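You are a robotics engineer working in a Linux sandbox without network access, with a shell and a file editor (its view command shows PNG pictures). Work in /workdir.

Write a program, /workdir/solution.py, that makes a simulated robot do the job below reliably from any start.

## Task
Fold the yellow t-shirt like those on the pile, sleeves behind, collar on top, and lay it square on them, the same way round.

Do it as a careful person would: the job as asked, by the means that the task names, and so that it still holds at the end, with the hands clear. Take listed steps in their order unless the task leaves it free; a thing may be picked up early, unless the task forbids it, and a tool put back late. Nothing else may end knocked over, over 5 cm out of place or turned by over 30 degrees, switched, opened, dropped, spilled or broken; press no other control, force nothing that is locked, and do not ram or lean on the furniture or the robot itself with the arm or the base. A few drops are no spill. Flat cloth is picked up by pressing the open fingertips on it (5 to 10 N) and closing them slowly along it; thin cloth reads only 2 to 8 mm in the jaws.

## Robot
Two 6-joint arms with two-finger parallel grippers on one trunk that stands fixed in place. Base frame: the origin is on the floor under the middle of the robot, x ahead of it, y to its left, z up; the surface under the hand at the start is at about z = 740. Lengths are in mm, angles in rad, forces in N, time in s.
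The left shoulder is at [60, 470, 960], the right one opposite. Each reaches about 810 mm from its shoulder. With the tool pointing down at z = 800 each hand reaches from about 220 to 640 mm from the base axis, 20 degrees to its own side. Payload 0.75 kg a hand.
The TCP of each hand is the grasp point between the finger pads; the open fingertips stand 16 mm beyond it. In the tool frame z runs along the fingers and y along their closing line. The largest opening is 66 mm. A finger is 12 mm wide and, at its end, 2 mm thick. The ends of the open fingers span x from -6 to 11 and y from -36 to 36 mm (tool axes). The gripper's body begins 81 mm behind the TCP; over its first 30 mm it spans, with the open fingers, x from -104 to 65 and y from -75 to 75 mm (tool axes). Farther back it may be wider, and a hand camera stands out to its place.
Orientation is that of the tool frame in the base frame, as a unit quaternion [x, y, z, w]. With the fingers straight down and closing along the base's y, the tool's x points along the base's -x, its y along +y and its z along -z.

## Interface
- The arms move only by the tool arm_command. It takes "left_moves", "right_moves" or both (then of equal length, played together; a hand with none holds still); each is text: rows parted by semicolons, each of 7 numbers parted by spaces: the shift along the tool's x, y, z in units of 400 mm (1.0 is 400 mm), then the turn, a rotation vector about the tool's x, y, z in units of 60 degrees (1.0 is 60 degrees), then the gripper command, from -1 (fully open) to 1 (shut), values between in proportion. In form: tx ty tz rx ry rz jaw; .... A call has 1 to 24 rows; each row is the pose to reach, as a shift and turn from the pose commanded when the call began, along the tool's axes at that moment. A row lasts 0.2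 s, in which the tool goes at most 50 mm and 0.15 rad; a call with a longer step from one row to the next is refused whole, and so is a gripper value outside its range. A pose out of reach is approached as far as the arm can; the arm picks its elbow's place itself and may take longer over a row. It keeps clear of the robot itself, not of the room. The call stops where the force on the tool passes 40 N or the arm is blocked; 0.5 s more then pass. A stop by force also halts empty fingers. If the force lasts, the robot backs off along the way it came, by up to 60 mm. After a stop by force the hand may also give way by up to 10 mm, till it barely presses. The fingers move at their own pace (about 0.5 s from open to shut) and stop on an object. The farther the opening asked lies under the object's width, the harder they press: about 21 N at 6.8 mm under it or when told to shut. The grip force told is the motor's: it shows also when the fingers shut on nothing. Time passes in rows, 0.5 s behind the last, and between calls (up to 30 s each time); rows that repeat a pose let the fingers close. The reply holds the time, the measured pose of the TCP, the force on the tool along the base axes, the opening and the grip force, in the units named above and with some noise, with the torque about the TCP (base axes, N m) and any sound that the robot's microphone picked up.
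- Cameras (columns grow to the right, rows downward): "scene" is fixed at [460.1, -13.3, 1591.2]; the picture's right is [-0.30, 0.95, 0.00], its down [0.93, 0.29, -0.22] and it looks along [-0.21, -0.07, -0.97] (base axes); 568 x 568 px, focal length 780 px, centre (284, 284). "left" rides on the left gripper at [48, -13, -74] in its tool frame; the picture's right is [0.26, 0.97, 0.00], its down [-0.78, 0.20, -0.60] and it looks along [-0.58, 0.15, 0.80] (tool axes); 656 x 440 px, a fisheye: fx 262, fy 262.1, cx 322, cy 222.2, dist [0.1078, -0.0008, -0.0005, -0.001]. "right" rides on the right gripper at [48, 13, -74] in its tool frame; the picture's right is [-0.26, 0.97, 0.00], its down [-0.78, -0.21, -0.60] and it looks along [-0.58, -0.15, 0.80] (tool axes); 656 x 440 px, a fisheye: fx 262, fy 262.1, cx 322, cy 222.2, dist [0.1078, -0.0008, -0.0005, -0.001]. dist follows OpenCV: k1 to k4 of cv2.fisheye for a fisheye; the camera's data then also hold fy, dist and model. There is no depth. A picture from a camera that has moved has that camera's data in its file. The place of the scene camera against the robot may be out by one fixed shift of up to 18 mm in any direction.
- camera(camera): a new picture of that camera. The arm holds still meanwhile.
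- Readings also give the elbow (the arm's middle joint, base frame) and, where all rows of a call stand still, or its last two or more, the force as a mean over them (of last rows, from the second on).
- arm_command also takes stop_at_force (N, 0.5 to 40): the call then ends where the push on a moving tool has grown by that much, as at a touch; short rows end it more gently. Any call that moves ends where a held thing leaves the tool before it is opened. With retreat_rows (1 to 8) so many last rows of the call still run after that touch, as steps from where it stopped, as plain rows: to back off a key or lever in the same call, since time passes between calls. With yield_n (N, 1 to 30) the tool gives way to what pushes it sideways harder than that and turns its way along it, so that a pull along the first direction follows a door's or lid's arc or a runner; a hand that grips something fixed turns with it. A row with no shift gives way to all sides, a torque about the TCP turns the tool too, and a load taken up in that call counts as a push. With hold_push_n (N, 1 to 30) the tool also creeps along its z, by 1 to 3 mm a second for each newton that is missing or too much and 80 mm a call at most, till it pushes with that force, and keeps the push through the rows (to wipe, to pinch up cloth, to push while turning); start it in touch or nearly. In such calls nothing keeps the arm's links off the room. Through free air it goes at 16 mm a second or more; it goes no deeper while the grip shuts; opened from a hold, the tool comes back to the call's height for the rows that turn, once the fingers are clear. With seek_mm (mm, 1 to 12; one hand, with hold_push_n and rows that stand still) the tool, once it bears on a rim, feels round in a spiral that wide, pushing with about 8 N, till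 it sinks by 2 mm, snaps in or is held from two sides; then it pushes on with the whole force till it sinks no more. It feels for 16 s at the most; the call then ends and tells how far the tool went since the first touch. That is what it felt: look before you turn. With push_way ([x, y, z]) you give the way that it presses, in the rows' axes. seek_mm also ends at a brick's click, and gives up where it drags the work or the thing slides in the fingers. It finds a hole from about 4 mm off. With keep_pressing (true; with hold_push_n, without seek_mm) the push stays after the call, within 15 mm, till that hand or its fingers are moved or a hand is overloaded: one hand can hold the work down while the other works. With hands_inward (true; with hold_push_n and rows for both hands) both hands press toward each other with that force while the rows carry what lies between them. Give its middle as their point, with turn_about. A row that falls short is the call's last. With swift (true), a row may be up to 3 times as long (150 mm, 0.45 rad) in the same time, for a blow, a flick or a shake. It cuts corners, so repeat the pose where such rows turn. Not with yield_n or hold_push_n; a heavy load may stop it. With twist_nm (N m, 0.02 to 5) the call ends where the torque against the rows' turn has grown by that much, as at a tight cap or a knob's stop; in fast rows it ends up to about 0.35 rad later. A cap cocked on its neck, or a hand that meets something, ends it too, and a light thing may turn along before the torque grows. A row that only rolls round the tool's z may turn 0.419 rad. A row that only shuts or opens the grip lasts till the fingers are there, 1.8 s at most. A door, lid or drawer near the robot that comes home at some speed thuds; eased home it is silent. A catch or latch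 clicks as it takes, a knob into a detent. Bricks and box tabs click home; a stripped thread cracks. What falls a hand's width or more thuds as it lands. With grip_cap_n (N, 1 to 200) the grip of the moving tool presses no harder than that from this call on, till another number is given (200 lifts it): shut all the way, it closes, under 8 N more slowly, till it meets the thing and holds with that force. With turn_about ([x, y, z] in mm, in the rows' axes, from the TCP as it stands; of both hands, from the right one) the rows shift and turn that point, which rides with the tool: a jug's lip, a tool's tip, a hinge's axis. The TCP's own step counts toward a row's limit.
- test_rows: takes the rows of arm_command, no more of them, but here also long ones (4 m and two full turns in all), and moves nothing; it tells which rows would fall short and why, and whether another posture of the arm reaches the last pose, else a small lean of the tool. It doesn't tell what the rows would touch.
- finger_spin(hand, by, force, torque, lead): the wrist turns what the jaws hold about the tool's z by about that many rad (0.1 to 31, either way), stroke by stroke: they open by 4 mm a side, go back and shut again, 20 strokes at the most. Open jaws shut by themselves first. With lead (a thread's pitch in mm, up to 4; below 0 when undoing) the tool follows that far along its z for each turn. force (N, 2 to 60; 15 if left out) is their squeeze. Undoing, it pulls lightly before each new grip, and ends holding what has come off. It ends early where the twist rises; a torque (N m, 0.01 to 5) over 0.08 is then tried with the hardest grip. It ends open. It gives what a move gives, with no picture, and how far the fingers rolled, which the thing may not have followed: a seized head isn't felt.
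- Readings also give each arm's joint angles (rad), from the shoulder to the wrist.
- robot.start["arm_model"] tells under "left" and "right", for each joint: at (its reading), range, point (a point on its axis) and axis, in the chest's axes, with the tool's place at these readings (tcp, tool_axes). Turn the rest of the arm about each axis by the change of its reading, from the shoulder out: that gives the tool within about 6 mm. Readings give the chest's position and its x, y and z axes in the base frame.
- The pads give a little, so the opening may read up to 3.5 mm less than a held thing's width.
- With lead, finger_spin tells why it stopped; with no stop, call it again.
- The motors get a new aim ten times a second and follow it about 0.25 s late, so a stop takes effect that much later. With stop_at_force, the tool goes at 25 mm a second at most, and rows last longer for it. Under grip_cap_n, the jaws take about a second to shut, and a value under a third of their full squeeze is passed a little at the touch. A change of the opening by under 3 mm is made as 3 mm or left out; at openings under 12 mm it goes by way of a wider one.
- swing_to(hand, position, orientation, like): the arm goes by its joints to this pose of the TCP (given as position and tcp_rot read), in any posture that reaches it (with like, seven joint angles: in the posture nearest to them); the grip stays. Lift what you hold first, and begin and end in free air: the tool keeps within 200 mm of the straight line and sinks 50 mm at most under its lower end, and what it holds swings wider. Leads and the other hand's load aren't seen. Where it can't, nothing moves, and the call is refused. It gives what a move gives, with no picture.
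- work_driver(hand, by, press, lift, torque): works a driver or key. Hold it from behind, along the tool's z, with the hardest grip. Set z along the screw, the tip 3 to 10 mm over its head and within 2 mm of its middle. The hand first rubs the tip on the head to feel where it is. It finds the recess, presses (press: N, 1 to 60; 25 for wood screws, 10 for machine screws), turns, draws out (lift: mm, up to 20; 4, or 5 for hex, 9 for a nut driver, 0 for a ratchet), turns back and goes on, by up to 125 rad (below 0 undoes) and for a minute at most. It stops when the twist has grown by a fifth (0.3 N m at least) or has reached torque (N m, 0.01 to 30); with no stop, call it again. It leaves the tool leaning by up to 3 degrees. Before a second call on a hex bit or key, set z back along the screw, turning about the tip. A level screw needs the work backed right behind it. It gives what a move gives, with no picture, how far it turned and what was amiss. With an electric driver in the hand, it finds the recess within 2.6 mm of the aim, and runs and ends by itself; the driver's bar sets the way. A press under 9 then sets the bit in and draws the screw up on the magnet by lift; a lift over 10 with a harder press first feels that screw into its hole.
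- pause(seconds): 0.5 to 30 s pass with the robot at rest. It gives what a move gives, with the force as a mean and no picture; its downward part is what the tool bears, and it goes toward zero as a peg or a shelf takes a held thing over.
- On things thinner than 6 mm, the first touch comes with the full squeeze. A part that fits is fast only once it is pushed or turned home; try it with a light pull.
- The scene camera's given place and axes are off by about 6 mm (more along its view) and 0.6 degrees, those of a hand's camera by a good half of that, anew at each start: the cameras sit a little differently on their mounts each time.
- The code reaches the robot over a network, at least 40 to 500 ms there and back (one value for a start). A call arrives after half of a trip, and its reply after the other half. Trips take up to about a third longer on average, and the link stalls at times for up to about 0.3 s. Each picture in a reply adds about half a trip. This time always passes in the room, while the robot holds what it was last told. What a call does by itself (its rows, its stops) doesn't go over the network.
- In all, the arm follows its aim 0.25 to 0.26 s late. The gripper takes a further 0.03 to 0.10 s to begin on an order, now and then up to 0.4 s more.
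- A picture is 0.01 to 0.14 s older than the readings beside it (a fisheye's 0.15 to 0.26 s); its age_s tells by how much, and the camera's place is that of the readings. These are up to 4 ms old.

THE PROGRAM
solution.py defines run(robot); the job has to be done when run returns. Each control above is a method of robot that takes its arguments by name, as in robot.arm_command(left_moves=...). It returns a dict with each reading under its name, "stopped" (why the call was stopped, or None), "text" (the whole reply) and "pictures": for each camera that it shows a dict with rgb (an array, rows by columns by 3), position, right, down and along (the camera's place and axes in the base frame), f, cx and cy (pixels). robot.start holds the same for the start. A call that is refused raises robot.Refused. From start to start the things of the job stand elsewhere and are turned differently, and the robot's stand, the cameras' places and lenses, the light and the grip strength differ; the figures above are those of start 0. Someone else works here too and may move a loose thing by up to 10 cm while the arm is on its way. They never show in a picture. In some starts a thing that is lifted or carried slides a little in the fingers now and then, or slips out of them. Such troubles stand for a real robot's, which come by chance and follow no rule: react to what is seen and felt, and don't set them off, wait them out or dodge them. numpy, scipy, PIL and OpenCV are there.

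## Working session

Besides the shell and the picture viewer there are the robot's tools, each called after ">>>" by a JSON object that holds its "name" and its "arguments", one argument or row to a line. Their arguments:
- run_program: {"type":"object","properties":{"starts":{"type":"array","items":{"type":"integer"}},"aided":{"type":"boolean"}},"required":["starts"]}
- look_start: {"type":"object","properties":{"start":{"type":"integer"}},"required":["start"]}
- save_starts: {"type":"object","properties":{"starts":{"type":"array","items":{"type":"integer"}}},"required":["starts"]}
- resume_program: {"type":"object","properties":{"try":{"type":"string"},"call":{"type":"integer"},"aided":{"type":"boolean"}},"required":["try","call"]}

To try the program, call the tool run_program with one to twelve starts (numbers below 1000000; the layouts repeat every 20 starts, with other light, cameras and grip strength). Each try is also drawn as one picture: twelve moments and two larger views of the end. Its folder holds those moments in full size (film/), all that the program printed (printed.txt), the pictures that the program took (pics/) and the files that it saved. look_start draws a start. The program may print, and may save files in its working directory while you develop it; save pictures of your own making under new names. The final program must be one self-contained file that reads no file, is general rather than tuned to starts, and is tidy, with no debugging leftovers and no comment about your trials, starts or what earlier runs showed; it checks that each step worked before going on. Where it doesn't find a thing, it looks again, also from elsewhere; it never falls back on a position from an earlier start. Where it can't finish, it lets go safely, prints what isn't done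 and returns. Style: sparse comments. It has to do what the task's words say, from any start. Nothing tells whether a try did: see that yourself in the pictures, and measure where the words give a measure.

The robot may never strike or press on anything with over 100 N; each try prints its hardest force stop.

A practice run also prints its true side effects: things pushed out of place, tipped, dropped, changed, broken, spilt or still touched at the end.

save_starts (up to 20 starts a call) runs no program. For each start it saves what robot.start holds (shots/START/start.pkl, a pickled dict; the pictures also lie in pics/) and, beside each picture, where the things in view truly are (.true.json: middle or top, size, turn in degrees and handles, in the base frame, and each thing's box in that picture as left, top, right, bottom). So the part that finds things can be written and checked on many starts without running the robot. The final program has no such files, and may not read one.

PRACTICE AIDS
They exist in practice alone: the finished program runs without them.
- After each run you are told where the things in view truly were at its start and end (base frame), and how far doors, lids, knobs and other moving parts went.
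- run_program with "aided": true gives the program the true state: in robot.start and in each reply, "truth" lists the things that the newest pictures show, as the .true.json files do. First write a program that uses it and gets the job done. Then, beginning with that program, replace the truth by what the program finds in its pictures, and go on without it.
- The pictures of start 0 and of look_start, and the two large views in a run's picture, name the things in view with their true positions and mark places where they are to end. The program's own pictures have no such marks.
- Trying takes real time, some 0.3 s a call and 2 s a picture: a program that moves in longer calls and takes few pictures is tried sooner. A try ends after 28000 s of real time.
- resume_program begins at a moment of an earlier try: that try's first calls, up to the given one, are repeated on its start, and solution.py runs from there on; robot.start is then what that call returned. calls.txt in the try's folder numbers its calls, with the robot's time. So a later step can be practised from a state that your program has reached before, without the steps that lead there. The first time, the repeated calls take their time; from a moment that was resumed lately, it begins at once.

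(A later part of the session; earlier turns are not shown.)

```bash
cd /workdir && cat src/f_hands.py src/g_pile.py
```

```text
# ---------------------------------------------------------------- handling cloth

SIGHTS = [((380, 330, 1215), 90, 20), ((300, 380, 1235), 70, 15), ((430, 300, 1135), 90, 15), ((450, 430, 1035), 90, 0), ((450, 430, 1035), 0, 0),
          ((350, 250, 920), 0, 0), ((550, 200, 920), 30, 20), ((450, 200, 985), 30, 10), ((300, 200, 1135), 30, 10), ((260, 300, 1235), 0, 10)]
CHEST = 255.0


def pinchable(h, xy):
    return xy[0] > CHEST and grip_pose(h, at(xy, TABLE)) is not None


def outermost(h, mask, tips, origin, by):
    """A point this far inside the cloth from the tip farthest from origin that the hand can pinch, or None."""
    spots = (inside(mask, tip, by) for tip in tips[np.argsort(-norm(tips - origin))])
    return next((spot for spot in spots if pinchable(h, spot)), None)


def within_reach(h, tip):
    p = tip - TIP * at(polar(heading(h, tip)), 0.0)
    return tip[0] >= CHEST - 25 and norm(leaned(h, p, aim(heading(h, tip)))[0] - p) < 1.0


class Hands(Arms):
    def __init__(self, robot):
        super().__init__(robot)
        self.facing = {}

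    def calibrate(self):
        views = []
        for (x, y, z), yaw, tilt in SIGHTS:
            self.must({h: (vec(x, y * SIDE[h], z), aim(-yaw * SIDE[h], tilt), SHUT) for h in HANDS}, rest=1)
            views += [self.view(h) for h in HANDS]
        self.error, self.edges, miss = calibrate(views)
        log('edges', self.edges.round(), np.degrees(np.percentile(miss, [50, 90])).round(2), len(miss))  #dev

    def survey(self, right=-130.0, left=300.0):
        """Pictures of the table from the free hands, which stand at these y."""
        y, views = {'left': left, 'right': right}, []
        hands = [h for h in HANDS if h not in self.facing]
        for x, z, tilt in (({'left': 270, 'right': 250}, {'left': 1190, 'right': 1150}, -3), (dict.fromkeys(HANDS, 270), dict.fromkeys(HANDS, 1235), 22)):
            self.must({h: (vec(x[h], y[h], z[h]), aim(0, tilt), SHUT) for h in hands}, step=49, rest=1)
            views += [self.view(h) for h in hands]
        return views

    def rise(self, h):
        """Lift a hand that was left low down."""
        x, y, z = self.wish[h][0]
        if z < TABLE + 120:
            self.must({h: (vec(max(x, CHEST), y, TABLE + 150),)})

    def together(self, way, **options):
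        self.must({h: [point[h] for point in way] for h in way[0]}, **options)

    def pinch(self, spots, opening=34.0, level=TABLE):
        """spots: for each hand a place and the bearing that the pinched ridge should have (or None)."""
        ways, give, jaw = {}, {}, jaw_for(opening)
        mark(*[xy for xy, _ in spots.values() if xy is not None])  #dev
        for h, (xy, facing) in spots.items():
            r = facing if xy is None or isinstance(facing, Rot) else grip_pose(h, at(xy, level), facing)
            if r is None:
                raise Trouble('a place on the cloth is out of reach')
            # The soft joints give more, and let the tips creep outward, the farther the arm reaches.
            give[h] = (norm(xy - shoulder(h)[:2]) / 500) ** 1.4
            tip = at(xy - 8 * polar(heading(h, xy)), level)
            ways[h] = [(tip + 130 * UP, r, jaw), (tip + 20 * UP,), (tip - 13 * give[h] * UP,)]
        for h in HANDS:
            if h not in spots and h not in self.facing:
                ways[h] = [(vec(280, 440 * SIDE[h], 1190), aim(0, 10)), (), ()]
        self.must(ways, rest=1)
        say(self, 'down')  #dev
        self.facing.update({h: bearing(self.wish[h][1].apply((0, 1, 0))) - 90 for h in spots})
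        deeper = {h: np.clip((16 - self.now[h + '_contact_force'][2]) * give[h], 0.0, 12.0) for h in spots}
        self.must({h: [(self.wish[h][0] + (dz - deeper[h]) * UP, None, jaw + (SHUT - jaw) * share)
                       for dz, share in ((0, 0), (-1.5, 0), (-3, 0.35), (-1.5, 0.7), (0, 1), (1.5, 1), (3, 1))] for h in spots})
        say(self, 'pinched')  #dev
        self.check_hold()

    def check_hold(self):
        if not all(self.holds(h) for h in self.facing):
            raise Trouble('the fingers hold nothing')

    def release(self, hands, opening=24.0):
        self.must({h: [(self.wish[h][0] + dz * UP, None, jaw_for(opening)) for dz in (0, 2, 40, 130)] for h in hands})
        for h in hands:
            self.facing.pop(h, None)

    def let_go(self):
        """Put down whatever is held, in the middle of the table."""
        keeper = next((h for h in self.facing if self.holds(h)), None)
        for h in set(self.facing) - {keeper}:
            x, y, z = self.wish[h][0]
            self.go({h: [(None, None, jaw_for(24)), (), (vec(x, y, z + 90),), (vec(300, 440 * SIDE[h], max(z + 90, 1100)), aim(0, 10))]})
        if keeper:
            high, low = vec(400, 80, 1290), vec(400, 80 + 60 * SIDE[keeper], TABLE + 90)
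            self.go({keeper: [(at(self.wish[keeper][0], 1100), aim(-45 * SIDE[keeper], 10)), (high,), (low,)]})
            self.go({keeper: [(None, None, jaw_for(45)), (), (self.wish[keeper][0] + 130 * UP,)]})
        self.facing = {}

    def span(self):
        return norm(self.tip('left') - self.tip('right'))

    def shake(self):
        """Lift the cloth high with the left hand and shake it, so that what is tucked in falls out."""
        r, ends = aim(-45, 10), (vec(400, 0, 1340), vec(400, 110, 1400))
        self.facing['left'] = -45.0
        self.must({'left': [((self.wish['left'][0] + ends[0]) / 2 + 60 * UP, r), (ends[0],)]})
        say(self, 'hangs')  #dev
        low, high = ({'left': (*self.order('left', end, r), SHUT)} for end in ends)
        self.play([high, high, low, low] * 3, swift=True)
        self.check_hold()

    def trail(self):
        """Let the cloth hang from the left hand and draw it out to the left."""
        self.shake()
        self.must({'left': (vec(385, -70, 1320), aim(-45, 10))}, rest=3)
        say(self, 'shaken')  #dev
        self.must({'left': [(vec(385, -40, 1240),), (vec(385, 220, 1010),), (vec(385, 480, 930),)]})
        self.check_hold()

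    def lay(self, end, angle, toward, depth, span=None):
        """Hang the cloth between both hands and draw it flat toward the robot (-1) or away from it (1).

        The right hand ends at end, the left one at the bearing angle from it. Without span, the hands part till the cloth is taut.
        """
        turn = wrap(angle - bearing(self.tip('left') - self.tip('right')))
        r = {h: aim(np.clip(wrap(self.facing[h] + turn + 45 * SIDE[h]), -100, 100) - 45 * SIDE[h]) for h in HANDS}

        def place(h, back, up, span):
            return at(end - back * toward * polar(angle - 90) + (h == 'left') * span * polar(angle), TABLE + up)

        def pair(back, up, span):
            return {h: (place(h, min(back, room[h], min(room.values()) + 60), up, span), r[h]) for h in HANDS}

        slack, top, full = min(self.span(), span or 520.0), depth + 35, depth + 50
        room = {h: next((back for back in np.arange(full, 200, -5.0) if within_reach(h, place(h, back, top, span or 560.0))), 200.0) for h in HANDS}
        hang = pair(full, top, slack)
        self.together([{h: (self.wish[h][0] + 70 * UP,) for h in HANDS},
                       {h: (at((self.wish[h][0] + hang[h][0]) / 2, TABLE + 0.85 * depth), r[h]) for h in HANDS}, hang])
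        if span is None:
            span, pull = slack, 0.0
            while span < 560 and pull < 13:
                span += 30
                self.must(pair(full, top, span))
                pull = (self.lag('left') - self.lag('right'))[:2] @ polar(angle)
                log('   span', round(span), 'lag', round(pull), self.width('left'), self.width('right'))  #dev
            span -= 1.5 * max(pull, 0.0)
        low = min(top, room['right'] + 5)
        self.together([pair(full, top, span)] * 3 + [pair(full, low, span), pair(full - 110, low - 110, span),
                                                     pair(40, 24, span), pair(12, 12, span), pair(0, 8, span - 18)])
        say(self, f'laid {span:.0f} room {list(room.values())}')  #dev
        self.check_hold()
        self.release(HANDS)


# ---------------------------------------------------------------- the pile

PILE_HALF = vec(122.0, 107.0)
PILE_TOP = TABLE + 41
SQUARE = vec((1, 1), (1, -1), (-1, -1), (-1, 1))


class Pile(Pose):
    """Its middle and the bearing of its collar. Its sides are numbered by the quarter turns from that to their inward normal."""

    def corners(self, margin=0.0):
        return np.array([self.place(*corner) for corner in SQUARE * (PILE_HALF + margin)])

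    def solid(self):
        return np.array([at(corner, z) for corner in self.corners(14.0) for z in (TABLE, PILE_TOP + 4)])

    def beside(self, side, offset, gap):
        return Pose(self.place(8.0, 0.0), self.angle + 90 * side).place(-PILE_HALF[side % 2] - gap, offset)

    def pushed(self, side, offset, slant, length):
        """Where a push on a side leaves the pile; it turns by how far the push passes its middle."""
        turn = -np.degrees((offset + PILE_HALF[side % 2] * slant) * length / 98.0 ** 2)
        chord = length * np.sinc(turn / 360)
        return Pile(Pose(self.middle, self.angle + 90 * side + turn / 2).place(chord, chord * slant), self.angle + turn)


def find_pile(views):
    mask, printed = from_above(views, PILE_TOP - 10)
    for part in blobs(mask, 30000):
        middle, angle, length, width = rectangle(part)
        if 208 < length < 250 and 190 < width < 235 and part.sum() * CELL ** 2 > 0.88 * length * width and (part & printed).sum() > 300:
            # The print lies toward the end away from the collar.
            collar = bearing(middle - GRID[part & printed].mean(0))
            return fit_pile(mask, Pile(middle, collar + wrap(angle - collar, 90.0)))[0]
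    return None


def fit_pile(mask, guess):
    """The pile near guess whose edges follow the mask's rim best, and the share of them that does."""
    field, edge = Field(mask, CORNER, CELL), along(SQUARE * (PILE_HALF - (9, 3)), 8.0)
    edge = edge[(np.abs(edge) < PILE_HALF - 30).any(1)]

    def misses(x):
        return field(x[:2] + edge @ frame(x[2]))

    fits = [optimize.least_squares(misses, vec(*guess.place(*shift), guess.angle + turn), loss='cauchy', f_scale=5.0, x_scale=(2, 2, 1))
            for shift in (vec(0, 0), *(30 * SQUARE)) for turn in (-15, 0, 15)]
    best = min(fits, key=lambda fit: fit.cost)
    return Pile(best.x[:2], guess.angle + wrap(best.x[2] - guess.angle, 90.0)), (np.abs(best.fun) < 12).mean()


def push_cost(pile, push, edges, shirt):
    """What speaks against a push, in mm. shirt: gives the distance from the shirt."""
    side, offset, slant, length = push
    cost = 14 + 0.03 * length + 20 * slant ** 2 + 0.3 * over(np.abs(offset + 115 * slant), 50)
    for share in (0.0, 0.5, 1.0):
        lies = pile.pushed(side, offset, slant, share * length)
        tips = lies.beside(side, offset, 6 if share == 0.5 else 32)
        arm, (x, y) = tips - shoulder('right')[:2], lies.middle.T
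        reach = 590 + 45 * over((arm * polar(lies.angle + 90 * side)).sum(-1) / norm(arm), 0)
        cost += 3 * (over(norm(arm), reach) + over(210, norm(arm)) + over(CHEST, tips[:, 0]) + over(45, shirt(tips)))
        if share:
            cost += 3 * (over(max(edges[0] + 125, 385), x) + over(x, 505) + over(edges[3] + 125, y))
            cost += sum(over(20, shirt(lies.place(*p))) for p in along(SQUARE * PILE_HALF, 76.34))
    return np.where(length > 0, cost, 0.0)


def plan_push(pile, wrong, edges, shirt, rng):
    """The first of up to three pushes after which the pile lies least wrong, by a random search."""
    n = 12000
    low, high = vec(-55, -0.35, -200)[:, None], vec(55, 0.35, 380)[:, None]
    sides, numbers = rng.integers(4, size=(3, n)), rng.uniform(low, high, (3, 3, n))
    for spread in (0.2, 0.15, 0.1, 0.07, 0.04, 0.02, 0.01):
        lies, cost, lengths = pile, 0.0, np.maximum(numbers[:, 2], vec(15, 0, 0)[:, None])
        pushes = [(sides[k], *numbers[k, :2], lengths[k]) for k in range(3)]
        for push in pushes:
            cost = cost + push_cost(lies, push, edges, shirt)
            lies = lies.pushed(*push)
        cost += wrong(lies) + over(40, lengths[0]) * lengths[1:].any(0)
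        best = np.argsort(cost)[:n // 30]
        sides, numbers = (np.tile(a[..., best], 30) for a in (sides, numbers))
        numbers[..., len(best):] += spread * (high - low) * rng.normal(size=(3, 3, n - len(best)))
        numbers = np.clip(numbers, low, high)
    log('   plan', [np.round([v[best[0]] for v in p], 2).tolist() for p in pushes if p[3][best[0]]], round(cost[best[0]]))  #dev
    return [values[best[0]] for values in pushes[0]]


def push_way(pile, side, offset, slant, length):
    """The way of the right hand's open fingertips for a push."""
    steps = [(0, 36, 150), (0, 32, 8), *((share, 6, 12) for share in np.linspace(0, 1, 7)), (1, 26, 16), (1, 34, 150)]
    lies = [pile.pushed(side, offset, slant, share * length) for share, _, _ in steps]
    points = [(at(lie.beside(side, offset, gap), TABLE + up), lie.angle + 90 * side) for lie, (_, gap, up) in zip(lies, steps)]
    back = abs(wrap(points[5][1] - heading('right', points[5][0]))) > 90
    for lean in (14, 8, 2, -4):
        way = [(p, aim(angle + 180, -lean) if back else aim(angle, lean), OPEN) for p, angle in points]
        if all(reaches('right', p - r.apply(TIP * UP), r.apply(UP)) and p[0] - 230 * r.apply(UP)[0] > 212 for p, r, _ in way[1:-1]):
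            break
    return way


class Table(Hands):
    """Keeps track of the pile, and slides it."""

    def __init__(self, robot):
        super().__init__(robot)
        self.pile = self.home = None
        self.pushed = self.loaded = False

    def find_pile(self):
        for y in (-300, -130, -480, 0):
            self.note_pile(find_pile(self.survey(y)))
            if self.pile:
                log('pile', self.pile.middle.round(), round(self.pile.angle))  #dev
                return
        raise Trouble('the pile is not to be seen')

    def note_pile(self, pile):
        """Until the robot has pushed it, the pile belongs wherever it is found."""
        self.pile = pile
        if not self.pushed:
            self.home = pile

    def follow_pile(self, views):
        pile = find_pile(views)
        if pile and 30 < norm(pile.middle - self.pile.middle) < 160:
            log('PILE MOVED', pile.middle.round(), round(pile.angle))  #dev
            self.note_pile(pile)

    def see_pile(self, expected):
        """Measure the pile from above it (with the shirt on it, the outline of both); returns the pictures."""
        for y in (min(expected.middle[1] - 30, -130), expected.middle[1] + 100):
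            views = self.survey(y)
            mask, _ = from_above(views, PILE_TOP + (10 if self.loaded else -10))
            pile, fit = fit_pile(mask, expected)
            record(self, 'pile', views, mask, PILE_TOP - 10 + 20 * self.loaded)  #dev
            mark(pile.corners())  #dev
            say(self, f'pile {pile.middle.round()} {pile.angle:.0f} fit {fit:.2f} expected {expected.middle.round()} {expected.angle:.0f}')  #dev
            say_pile(self)  #dev
            pile = pile if fit > 0.5 else find_pile(views)
            if pile:
                self.note_pile(pile)
                return views
        raise Trouble('the pile is not to be seen')

    def slide_pile(self, wrong, shirt=None):
        """Push the pile until wrong(pile), in mm, is small, keeping clear of the mask shirt."""
        gap = (lambda pts: 999.0) if shirt is None else Field(shirt, CORNER, CELL)
        for attempt in range(8):
            if wrong(self.pile) < 14 + attempt:
                return
            push = plan_push(self.pile, wrong, self.edges, gap, np.random.default_rng(attempt))
            way, expected, self.pushed = push_way(self.pile, *push), self.pile, True
            if self.go({'right': way[:2]}, step=49):
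                expected = self.pile.pushed(*push)
                self.go({'right': way[2:]}, step=28)
            self.rise('right')
            self.see_pile(expected)
        if wrong(self.pile) > 28:
            raise Trouble('the pile does not slide to its place')

    def return_pile(self):
        self.slide_pile(lambda pile: 0.7 * np.hypot(norm(pile.middle - self.home.middle), 1.2 * wrap(pile.angle - self.home.angle)))
```

```bash
cd /workdir && cat src/h_job.py; cat dev.py; cat build.py
```

```text
# ---------------------------------------------------------------- the job

HEM_CORNER, SHOULDER_SEAM = vec(171.0, 0.0), vec(150.0, 398.0)
WAIST = 236.0
SIDE_LINE = {'left': (22.0, -94.0), 'right': (182.0, -99.0)}


class Shirt:
    """What a survey shows of the shirt."""

    def __init__(self, mask, printed):
        self.mask, self.field = mask, Field(mask, CORNER, CELL)
        self.lie, self.misfit = fit_lie(mask, printed)
        self.face_up = (printed & mask & (norm(GRID - self.lie.place(PRINT)) < 80)).sum() * CELL ** 2 > 900
        self.far = 1.0 if self.lie.place(vec(100, 230))[0] > self.lie.place(vec(-100, 230))[0] else -1.0
        self.collar = bearing(self.lie.place(vec(0, 330)) - self.lie.place(vec(0, 130)))
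        mark(self.lie.place(OUTLINE))  #dev
        log('   lie', self.lie.numbers.round(), f'misfit {self.misfit:.3f} up {self.face_up} collar {self.collar:.0f}')  #dev

    def bare(self, own, margin=12.0):
        """Whether no other part of the shirt lies on or under this point of it."""
        main, flap = SHIRT(self.lie.layers(self.lie.place(own)))
        return (flap if self.lie.depth(own) > 0 else main) > margin

    def graspable(self, own):
        return self.bare(own) or abs(self.lie.depth(own)) < 50

    def hem_corner(self, side):
        spot = self.lie.place(HEM_CORNER * (side, 1))
        pts = GRID[self.mask & (norm(GRID - spot) < 55)]
        if len(pts) == 0:
            return None
        return inside(self.mask, pts[np.argmax(pts @ unit(spot - self.lie.place(vec(110 * side, 70))))], 17.0)

    def point(self, own):
        spot, _, misfit = locate(self.lie, self.field, own)
        pts = GRID[self.field.d < -12]
        return (spot if self.field(spot) < -12 else pts[np.argmin(norm(pts - spot))]), misfit


def hold_line(left, right):
    """Spots for pinching a line between both hands; None if they can't take it."""
    if left is None or not (pinchable('left', left) and pinchable('right', right)) or not 15 < bearing(left - right) < 165:
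        return None
    return {'left': (left, bearing(left - right)), 'right': (right, bearing(left - right))}


def fold_edge(mask, printed, angle):
    """The middle of the folded edge behind the print, and the bearing from there to the collar."""
    pose, across = Pose(GRID[printed].mean(0), angle), np.arange(-75.0, 76, 15)
    for _ in range(3):
        slope, back = np.polyfit(across, [extent(mask, pose.place(0, u), pose.angle, 6.0)[0] for u in across], 1)
        pose = Pose(pose.middle, pose.angle - np.degrees(np.arctan(slope)))
    pose = Pose(pose.place(back, 0), pose.angle)
    log('    fold', pose.middle.round(), round(pose.angle), 'print', round(-back), 'length', round(extent(mask, pose.middle, pose.angle, 70.0)[1]),  #dev
        [np.round(extent(mask, pose.place(s, 0), pose.angle + 90)).astype(int).tolist() for s in (15, 40, 80, 120, 160, 185, 215)])  #dev
    return pose


def in_the_way(pile):
    return over(pile.corners()[..., 1].max(0), -200) + 0.1 * np.abs(pile.angle + 30)


def out_of_reach(pile):
    """How far the pile lies from where both hands get to its right side."""
    corner = pile.place(-98, -80)
    return over(norm(corner - shoulder('left')[:2]), 670) + over(270, corner[..., 0]) + 0.5 * over(pile.middle[..., 0], 420) + over(np.abs(pile.angle + 45), 12)


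class Job(Table):
    def look(self, tag='', z=TABLE + 4):
        """The shirt's outline on the level z, and its print."""
        for right, left in ((-130, 300), (-350, 450), (-30, 200)):
            views = self.survey(right, left)
            self.follow_pile(views)
            mask, printed = from_above(views, z, self.pile.solid())
            parts = blobs(mask, 5000)
            if parts:
                record(self, tag, views, parts[0], z)  #dev
                say(self, f'look {len(RECORDS) - 1} {tag} area {parts[0].sum() * 9e-3:.0f}')  #dev
                return parts[0], printed & parts[0]
        raise Trouble('the shirt is not to be seen')

    # ------------------------------------------------------------ opening the shirt out

    def far_end(self, h):
        """The end of the trailing shirt, or as near to it as this hand gets."""
        mask = self.look('trail')[0]
        tips = rim(mask, 4.0)
        return outermost(h, mask, tips[norm(tips - tips[np.argmin(tips[:, 1])]) < 150], self.tip('left')[:2], 13.0)

    def take_anywhere(self, mask):
        """Pinch the rim of a heap with the left hand, or else with the right one; returns the hand."""
        for h in HANDS:
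            spot = outermost(h, mask, rim(mask), GRID[mask].mean(0), 24.0)
            if spot is not None:
                self.pinch({h: (spot, None)}, 50.0)
                return h
        raise Trouble('the shirt is out of reach')

    def shake_out(self, shirt):
        """Hang the shirt from a corner, take its lowest point too and lay it down stretched between them."""
        corners = [shirt.hem_corner(side) for side in (1, -1) if shirt.misfit < 0.15 and shirt.graspable(HEM_CORNER * (side, 1))]
        corner = next((p for p in corners if p is not None and pinchable('left', p)), None)
        if corner is None:
            if self.take_anywhere(shirt.mask) == 'right':
                return self.let_go()
            self.trail()
            corner = self.far_end('left')
            self.must({'left': (vec(385, 500, TABLE + 70),)})
            self.release(['left'], 45.0)
        self.pinch({'left': (corner, None)})
        self.trail()
        self.pinch({'right': (self.far_end('right'), None)})
        self.lay(vec(650, -140), 98, 1, 330)

    def side_to_hold(self, shirt):
        """A side of the shirt with its hem corner for the left hand and its shoulder for the right one."""
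        for side in (-shirt.far, shirt.far) if shirt.face_up else (shirt.far, -shirt.far):
            if shirt.graspable(HEM_CORNER * (side, 1)) and shirt.graspable(SHOULDER_SEAM * (side, 1)):
                spots = hold_line(shirt.hem_corner(side), shirt.point(SHOULDER_SEAM * (side, 1))[0])
                if spots:
                    return spots
        return None

    def middle_line(self, shirt):
        """The ends of the line that halves the shirt, if it lies open, face up and with its collar to the right."""
        if not (shirt.face_up and shirt.misfit < 0.13 and abs(wrap(shirt.collar + 90)) < 35
                and all(shirt.lie.depth(vec(u, v)) > 0 for u in (-100, 100) for v in (20, 420))):
            return None
        line = Pose(shirt.lie.place(vec(0, WAIST)), shirt.collar + 90)
        near, far = extent(shirt.mask, line.middle, line.angle)
        spots = {'left': line.place(min(far, 175) - 24, 0), 'right': line.place(max(near, -175) + 24, 0)}
        if not all(pinchable(h, spots[h]) for h in HANDS):
            return None
        return {'left': (spots['left'], line.angle), 'right': (spots['right'], aim(line.angle, -10))}

    def open_out(self):
        for _ in range(14):
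            self.slide_pile(in_the_way)
            shirt = Shirt(*self.look('open'))
            line = self.middle_line(shirt)
            if line:
                return line
            stop_if_late(self)  #dev
            side = self.side_to_hold(shirt) if shirt.misfit < 0.22 else None
            if side:
                self.pinch(side)
                self.lay(vec(282, -70), 90, -1, 415, 402)
            else:
                self.shake_out(shirt)
        raise Trouble('the shirt does not open out')

    # ------------------------------------------------------------ folding

    def halve(self, line):
        """Lift the shirt by its middle line and drape it on the table, the hem's half under the collar's."""
        self.pinch(line)
        span, turn = self.span() + 14, 45 - bearing(self.tip('left') - self.tip('right'))
        fold = Pose(vec(288, 160), -45.0)

        def pose(ahead, up, less=0):
            return {h: (at(fold.place(ahead, (h == 'left') * (span - less)), TABLE + up), Rot.from_euler('z', turn, degrees=True) * self.wish[h][1]) for h in HANDS}

        self.together([{h: (self.wish[h][0] + 70 * UP,) for h in HANDS}, pose(150, 275), pose(302, 290), pose(302, 250),
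                       pose(52, 30), pose(12, 14), pose(0, 10, 14)], step=40, rest=1)
        say(self, 'halved')  #dev
        self.check_hold()
        self.release(HANDS)

    def measure_half(self):
        """The halved shirt's outline, and the middle of its fold with the bearing of the collar."""
        mask, printed = self.look('half', TABLE + 8)
        fold = fold_edge(mask, printed, -45.0)
        return mask, fold

    def fold_sides(self, fold):
        """Hang the halved shirt from its right side's fold line and lay it on the pile so that both sides come under it."""
        r = {'left': aim(0, 25), 'right': aim(180, 22)}
        self.pinch({h: (fold.place(*SIDE_LINE[h]), Rot.from_euler('z', fold.angle, degrees=True) * r[h]) for h in HANDS}, 50.0)
        ahead = {h: fold.own(self.tip(h)[:2])[0] - 5 * SIDE[h] - 122 for h in HANDS}

        def over_pile(aside, up):
            return {h: (at(self.pile.place(ahead[h], aside), PILE_TOP + up), Rot.from_euler('z', self.pile.angle, degrees=True) * r[h]) for h in HANDS}

        self.together([{h: (at(self.wish[h][0][:2] + aside * polar(fold.angle + 90), z),) for h in HANDS} for aside, z in ((20, TABLE + 80), (120, PILE_TOP + 330))]
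                      + [over_pile(-69, 365)], rest=3)
        say(self, f'hang {np.round([over_pile(-69, 365)[h][0] for h in HANDS]).tolist()}')  #dev
        self.check_hold()
        self.loaded = True
        self.together([over_pile(141, 155)], step=35, rest=1)
        say(self, f'turn {np.round([over_pile(141, 155)[h][0] for h in HANDS]).tolist()}')  #dev
        self.together([over_pile(*p) for p in ((92, 163), (28, 125), (-50, 48), (-86, 24))], step=30, rest=1)
        say(self, f'laid {np.round([over_pile(-86, 24)[h][0] for h in HANDS]).tolist()}')  #dev
        self.release(HANDS)

    def take_off(self):
        """Lift a badly laid shirt off the pile and put it down beside it."""
        beside = blobs(from_above(self.survey(), TABLE + 4, self.pile.solid())[0], 9000)
        if beside:
            self.take_anywhere(beside[0])
        else:
            self.pinch({'left': (self.pile.place(-60, 40), None)}, 50.0, PILE_TOP + 8)
        self.let_go()
        self.loaded = False
        self.see_pile(self.pile)

    def fold_onto_pile(self):
        stop_if_late(self, 150)  #dev
        if self.loaded:
            self.take_off()
        self.halve(self.open_out())
        mask, _ = self.measure_half()
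        self.see_pile(self.pile)
        self.slide_pile(out_of_reach, mask)
        self.fold_sides(self.measure_half()[1])
        self.see_pile(self.pile)

    def manage(self, step, tries):
        """Run a step; after trouble, let go and begin it again. Returns whether it worked."""
        for _ in range(tries):
            try:
                step()
                return True
            except (Trouble, self.robot.Refused) as trouble:
                print('Trouble:', trouble)
                log('TROUBLE', trouble)  #dev
                self.let_go()
                if str(trouble) == 'late':  #dev
                    break  #dev
        return False


def run(robot):
    job = Job(robot)
    if not (job.manage(job.calibrate, 2) and job.manage(job.find_pile, 2)):
        print('Not done: the pile was not found, so the shirt is not folded.')
        return
    if not job.manage(job.fold_onto_pile, 8):
        print('Not done: the shirt does not lie neatly folded on the pile.')
    if not job.manage(job.return_pile, 3):
        print('Not done: the pile is not back in its place.')


import time, pickle
T0 = time.time()
KNOWN = {'arm_model', 'stopped', 'text', 'truth', 'pictures', 'clock', 'chest position', 'chest axes'} | {h + k for h in HANDS for k in ('_position', '_tcp_rot', '_contact_force', '_mean force', '_moment', '_grip_width', '_grip_force', '_joint angles', '_elbow', " joints allow a turn about the tool's z of")}
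np.set_printoptions(linewidth=200, suppress=True, legacy='1.25')
RECORDS = []


def log(*a):
    with open('log.txt', 'a') as f:
        print(*a, file=f)


def note_sent(g):
    with open('sent.pkl', 'ab') as f:
        pickle.dump((g.now['clock'], {h: (p, r.as_quat()) for h, (p, r) in g.sent.items()}, dict(g.jaw)), f)


def note_reply(g):
    odd = {k: v for k, v in g.now.items() if k not in KNOWN and v and k != 'stops so far'}
    if odd or g.now['stopped']:
        log('   ODD', str(g.now['stopped'])[:90], str(odd)[:200])
        if g.now['stopped']:
            say(g, 'stop')
            log('      joints', g.now['left_joint angles'], g.now['right_joint angles'], g.now['left_moment'], g.now['right_moment'])


def truth_of(g, name='yellow t-shirt'):
    return [t for t in g.now.get('truth', []) if t['name'] == name]


def say(g, tag=''):
    s = f"[{g.now['clock']:.1f} {time.time()-T0:.0f}s] {tag}"
    for h in HANDS:
        f = g.now.get(h + '_mean force', g.now[h + '_contact_force'])
        s += f" | {h[0]} {np.round(g.tip(h)).astype(int)} d{np.round(-g.lag(h)).astype(int)} F{np.round(f).astype(int)} w{g.width(h)}"
    log(s)
    for t in truth_of(g):
        log('     own', np.array(t['own_corners']).astype(int).tolist(), 'neck', np.array(t['neck']).astype(int).tolist(), 'open', t['lies_open'], 'top', t['top_z'])


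def record(g, tag, views, mask, z=744.0, **extra):
    acc, n = np.zeros((*GRID.shape[:2], 3), np.float32), np.zeros(GRID.shape[:2], np.float32)
    for v in views:
        px = np.float32(v.pixel(np.dstack([GRID, np.full(GRID.shape[:2], z)])))
        w = cv2.remap(np.float32(v.clear), px, None, cv2.INTER_LINEAR) / (1 + (norm(GRID - v.at[:2]) / 300) ** 8)
        acc += cv2.remap(v.rgb, px, None, cv2.INTER_LINEAR) * w[..., None]
        n += w
    RECORDS.append(dict(tag=tag, clock=g.now['clock'], mask=mask, rgb=np.uint8(acc / (n[..., None] + 1e-12)), truth=g.now.get('truth', []),
                        views=[{k: x for k, x in v.__dict__.items() if k not in ("cloth", "clear", "shown")} for v in views], error=g.error, marks=[], **extra))
    flush()


def mark(*pts):
    if RECORDS:
        RECORDS[-1]['marks'] += [np.array(p) for p in pts]
        flush()


def flush():
    with open(f'rec{len(RECORDS) - 1:03d}.pkl', 'wb') as f:
        pickle.dump(RECORDS[-1], f)


def variant():
    import os
    for k in range(99):
        try:
            os.mkdir(f'/workdir/v/claim{k}')
            return k
        except FileExistsError:
            pass


LATE = 380


def late(g):
    return g.now['clock'] > LATE


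def stop_if_late(g, more=0):
    if g.now['clock'] > LATE + more:
        raise Trouble('late')


def say_pile(g):
    T = sorted(SEEN.get('pile', []), key=lambda t: -t['centre'][2])
    if T:
        top = Pose(vec(*T[0]['centre'][:2]), wrap(T[0]['yaw'] + 90))
        log('      true pile', top.middle, round(top.angle), 'lower', top.own(vec(*T[-1]['centre'][:2])).round(), round(wrap(T[-1]['yaw'] - T[0]['yaw'])))
        for t in SEEN.get('shirt', []):
            log('      on pile: corners', top.own(np.array(t['corners'])[:, :2]).round().astype(int).tolist(), 'own', top.own(np.array(t['own_corners'])[:, :2]).round().astype(int).tolist(), 'neck', top.own(vec(*t['neck'][:2])).round(), 'top', t['top_z']) if g.loaded else None
    SEEN.clear()


SEEN = {}


def view(self, h):
    reply = self.robot.camera(camera=h)
    for key, name in (('pile', 'folded yellow t-shirt'), ('shirt', 'yellow t-shirt')):
        found = [t for t in reply.get('truth', []) if t['name'] == name]
        if found:
            SEEN[key] = found
    return View(reply['pictures'][h], h, self.read(h)).correct(self.error[h])


Arms.view = view
import sys,glob,re
# build.py final | build.py dev [exp file]
parts=[open(f).read() for f in sorted(glob.glob('/workdir/src/[a-z]_*.py'))]
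s=''.join(parts)
if sys.argv[1]=='final':
    s=''.join(l for l in s.splitlines(True) if not l.rstrip().endswith('#dev'))
else:
    s+=open('/workdir/dev.py').read()
    for f in sys.argv[2:]: s+=open(f).read()
open('/workdir/solution.py','w').write(s)
print(len(s.splitlines()),'lines')
```

```bash
cd /workdir; cat t11.py; cat prep.py; cat recs.py; cat fin.py; cat dry4.py | head -80
```

```text
from tools import *
import recs
from multiprocessing import Pool
def mark(*a): pass
import tools; tools.mark=mark
R=[r for k in sys.argv[1].split(',') for r in pickle.load(open(f'v/prep{k}.pkl','rb')) if r['tag']=='open' and int(sys.argv[2])<r['mask'].sum()*9e-3<=int(sys.argv[3])]
def one(r):
    s=Shirt(r['mask'],r['printed']); t=r['truth'][0]; T=np.array(t['own_corners']+[t['neck']])[:,:2]
    own=np.array([(171,0),(-171,0),(265,331),(-265,331),(0,454)],float); P=s.lie.place(own)
    err=min(np.mean(norm(P[o]-T)) for o in ([0,1,2,3,4],[1,0,3,2,4],[0,1,3,2,4],[1,0,2,3,4]))
    spots=Job.side_to_hold(None,s)
    r['marks']=[s.lie.place(OUTLINE)]+([spots[h][0] for h in HANDS] if spots else []); r['tag']=f'm{s.misfit:.2f} e{err:.0f} s{s.lie.numbers[0]%360:.0f}'
    return recs.draw(r,r['name'][1:],0.95,X=(220,780),Y=(-250,520))
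with Pool(2) as P: ims=P.map(one,R)
print(len(ims)); recs.sheet(ims,8)
# prep.py RUN... : cache masks of open/half records with the current from_above
from tools import *
import recs
from multiprocessing import Pool
def one(d):
    out=[]; L=open(d+'/log.txt').read().splitlines()
    l=[x for x in L if x.startswith('pile [')][0]; n=[float(x) for x in l.replace('[',' ').replace(']',' ').split()[1:]]; pile=Pile(vec(*n[:2]),n[2])
    for i,r in enumerate(recs.load(d)):
        if r['tag']=='pile':
            q=r['marks'][0]; pile=Pile(q.mean(0),bearing(q[0]-q[3]))
        if r['tag'] in('open','half','flat'):
            m,p=from_above(views_of(r),748 if r['tag']=='half' else 744,pile.solid()); m=blobs(m,5000)[0]
            T=[t for t in r['truth'] if t['name']=='yellow t-shirt']
            out.append(dict(name=d[5:8]+'.'+d.split('start')[-1]+':'+str(i),tag=r['tag'],mask=m,printed=p&m,rgb=r['rgb'],truth=T,marks=[]))
    return out
if __name__=='__main__':
    for run in sys.argv[1:]:
        with Pool(2) as P: pickle.dump(sum(P.map(one,sorted(glob.glob(f'runs/{run}_*'))),[]),open(f'v/prep{run}.pkl','wb'))
import sys,glob,pickle,cv2,numpy as np,os
X=(130,850); Y=(-330,650)
def cell(p): return (int((Y[1]-p[1])/3),int((X[1]-p[0])/3))
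def draw(r,title='',k=1.0,X=X,Y=Y,truth=True):
    i0,i1=int((X[0]-120)/3),int((X[1]-120)/3); j0,j1=int((Y[0]+780)/3),int((Y[1]+780)/3)
    im=r['rgb'][i0:i1,j0:j1][::-1,::-1,::-1].copy(); m=r['mask'][i0:i1,j0:j1][::-1,::-1].astype(np.uint8)
    im=cv2.resize(im,None,fx=k,fy=k,interpolation=cv2.INTER_CUBIC if k>1 else cv2.INTER_AREA)
    f=lambda p:(int(((780+0)*0+(-780+3*(j1-1))-p[1])/3*k+k/2),int(((120+3*(i1-1))-p[0])/3*k+k/2))
    cs=cv2.findContours(cv2.resize(m,None,fx=k,fy=k,interpolation=cv2.INTER_NEAREST),cv2.RETR_EXTERNAL,cv2.CHAIN_APPROX_NONE)[0]
    cv2.drawContours(im,cs,-1,(0,120,0),1)
    for t in r['truth'] if truth else []:
        if t['name']=='yellow t-shirt':
            for n,p in zip('HHSSN',t['own_corners']+[t['neck']]): cv2.putText(im,n,(f(p)[0]-4,f(p)[1]+4),0,0.4,(255,0,0),1)
    for p in r['marks']:
        if p.ndim==1: cv2.drawMarker(im,f(p),(0,0,255),cv2.MARKER_TILTED_CROSS,8,2)
        else: cv2.polylines(im,[np.int32([f(q) for q in p])],True,(255,0,255),1)
    cv2.putText(im,title+' '+r['tag'],(3,13),0,0.45,(0,255,255),1)
    return im
def load(d): return [pickle.load(open(f,'rb')) for f in sorted(glob.glob(d+'/rec*.pkl'))]
def sheet(ims,cols,out='v/m.png'):
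    ims=list(ims)
    while len(ims)%cols: ims.append(np.zeros_like(ims[0]))
    cv2.imwrite(out,np.vstack([np.hstack(ims[i:i+cols]) for i in range(0,len(ims),cols)]))
if __name__=='__main__':
    # recs.py RUN starts(comma|all) tags(comma|all) cols scale
    run,starts,tags,cols,k=sys.argv[1],sys.argv[2],sys.argv[3],int(sys.argv[4]),float(sys.argv[5])
    ds=sorted(glob.glob(f'runs/{run}_*')) if starts=='all' else [glob.glob(f'runs/{run}_start{s}')[0] for s in starts.split(',')]
    ims=[]
    for d in ds:
        R=load(d)
        for i,r in enumerate(R):
            if tags=='all' or r['tag'] in tags.split(',') or (tags=='last' and i==len(R)-1): ims.append(draw(r,f"{d.split('start')[-1]}:{i}",k))
    print(len(ims)); sheet(ims,cols)
import sys
from tools import *
import recs
from ends import top,rect_on
# fin.py RUN [starts]: half fold, packet on pile right after laying, and at the end (top views, pile frame)
run=sys.argv[1]; want=sys.argv[2].split(',') if len(sys.argv)>2 else None
ims=[]
for d in sorted(glob.glob(f'runs/{run}_*'),key=lambda d:int(d.split('start')[-1])):
    n=d.split('start')[-1]
    if want and n not in want: continue
    R=recs.load(d); tags=[r['tag'] for r in R]
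    laid=[float(l[1:].split()[0]) for l in open(d+'/log.txt') if '] laid [' in l]
    if not laid: continue
    i=min(i for i,r in enumerate(R) if r['clock']>laid[-1]); j=max([k for k in range(i) if tags[k]=='pile'] or [i]); h=max(k for k in range(i) if tags[k]=='half')
    pose=lambda q:(q.mean(0),bearing(q[0]-q[3]))
    m=R[h]['marks']; c=GRID[R[h]['mask']].mean(0)
    row=[top(R[h],c,-45,748,half=260,s=1.25*260/175),rect_on(top(R[i],*pose(R[j]['marks'][0]),797))]
    if len(sys.argv)<=3: row.append(rect_on(top(R[-1],*pose(R[-1]['marks'][0]),797)))
    cv2.putText(row[0],n,(3,15),0,0.5,(255,255,0),1); ims+=row
recs.sheet(ims,6 if len(ims)>3 else 3)
import mock,os,sys,numpy as np
os.makedirs('/tmp/mock',exist_ok=True); os.chdir('/tmp/mock'); os.system('rm -f log.txt rec*')
ns={}; exec(compile(open('/workdir/solution.py').read(),'solution.py','exec'),ns); globals().update({k:v for k,v in ns.items() if k[0]!='_'})
ns['record']=lambda *a,**k:None; ns['truth_of']=lambda *a:[]
ns['Arms'].view=lambda s,h:None
def rect(c,a,l,w): return (np.abs((GRID-c)@frame(a).T)<(l/2,w/2)).all(-1)
flat=Lie(90,133,-86,283,95); F=Pose(vec(288,160)+120*polar(45),-45)
half=rect(F.place(118,0),-45,236,340)|rect(F.place(110,0),-45,130,500)
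no=np.zeros(GRID.shape[:2],bool); tr=rect(vec(400,300),90,520,110)
seq=[(norm(GRID-(500,-260))<70,no),(norm(GRID-(450,50))<90,no),(tr,no),(tr,no),(Lie(321,59,98,607,130).distance(GRID)<0,no),(flat.distance(GRID)<0,norm(GRID-flat.place(PRINT))<40),(half,norm(GRID-F.place(75,0))<40)]
def look(s,tag='',z=0):
    s.survey(); log('look',tag); return seq.pop(0) if len(seq)>1 else seq[0]
J=ns['Job']; J.look=look
def see(s,e):
    s.survey(); s.note_pile(e); log('  pile',e.middle.round(),round(e.angle))
J.see_pile=see
def cal(s): s.edges=vec(200,850,450,-700)
J.calibrate=cal
J.find_pile=lambda s:s.note_pile(Pile(vec(420,-480),10))
if hasattr(J,'check_packet'): J.check_packet=lambda s,*a:None
od=ns['Arms'].order
def order(s,h,tip,r):
    p,q=od(s,h,tip,r); d=norm(p+q.apply(16*UP)-tip)
    if d>18: log('   SHORT',h,tip.round(),round(d))
    return p,q
ns['Arms'].order=order
if __name__=='__main__':
    m=mock.Mock(13); ns['run'](m); print(m.t,m.n)
```

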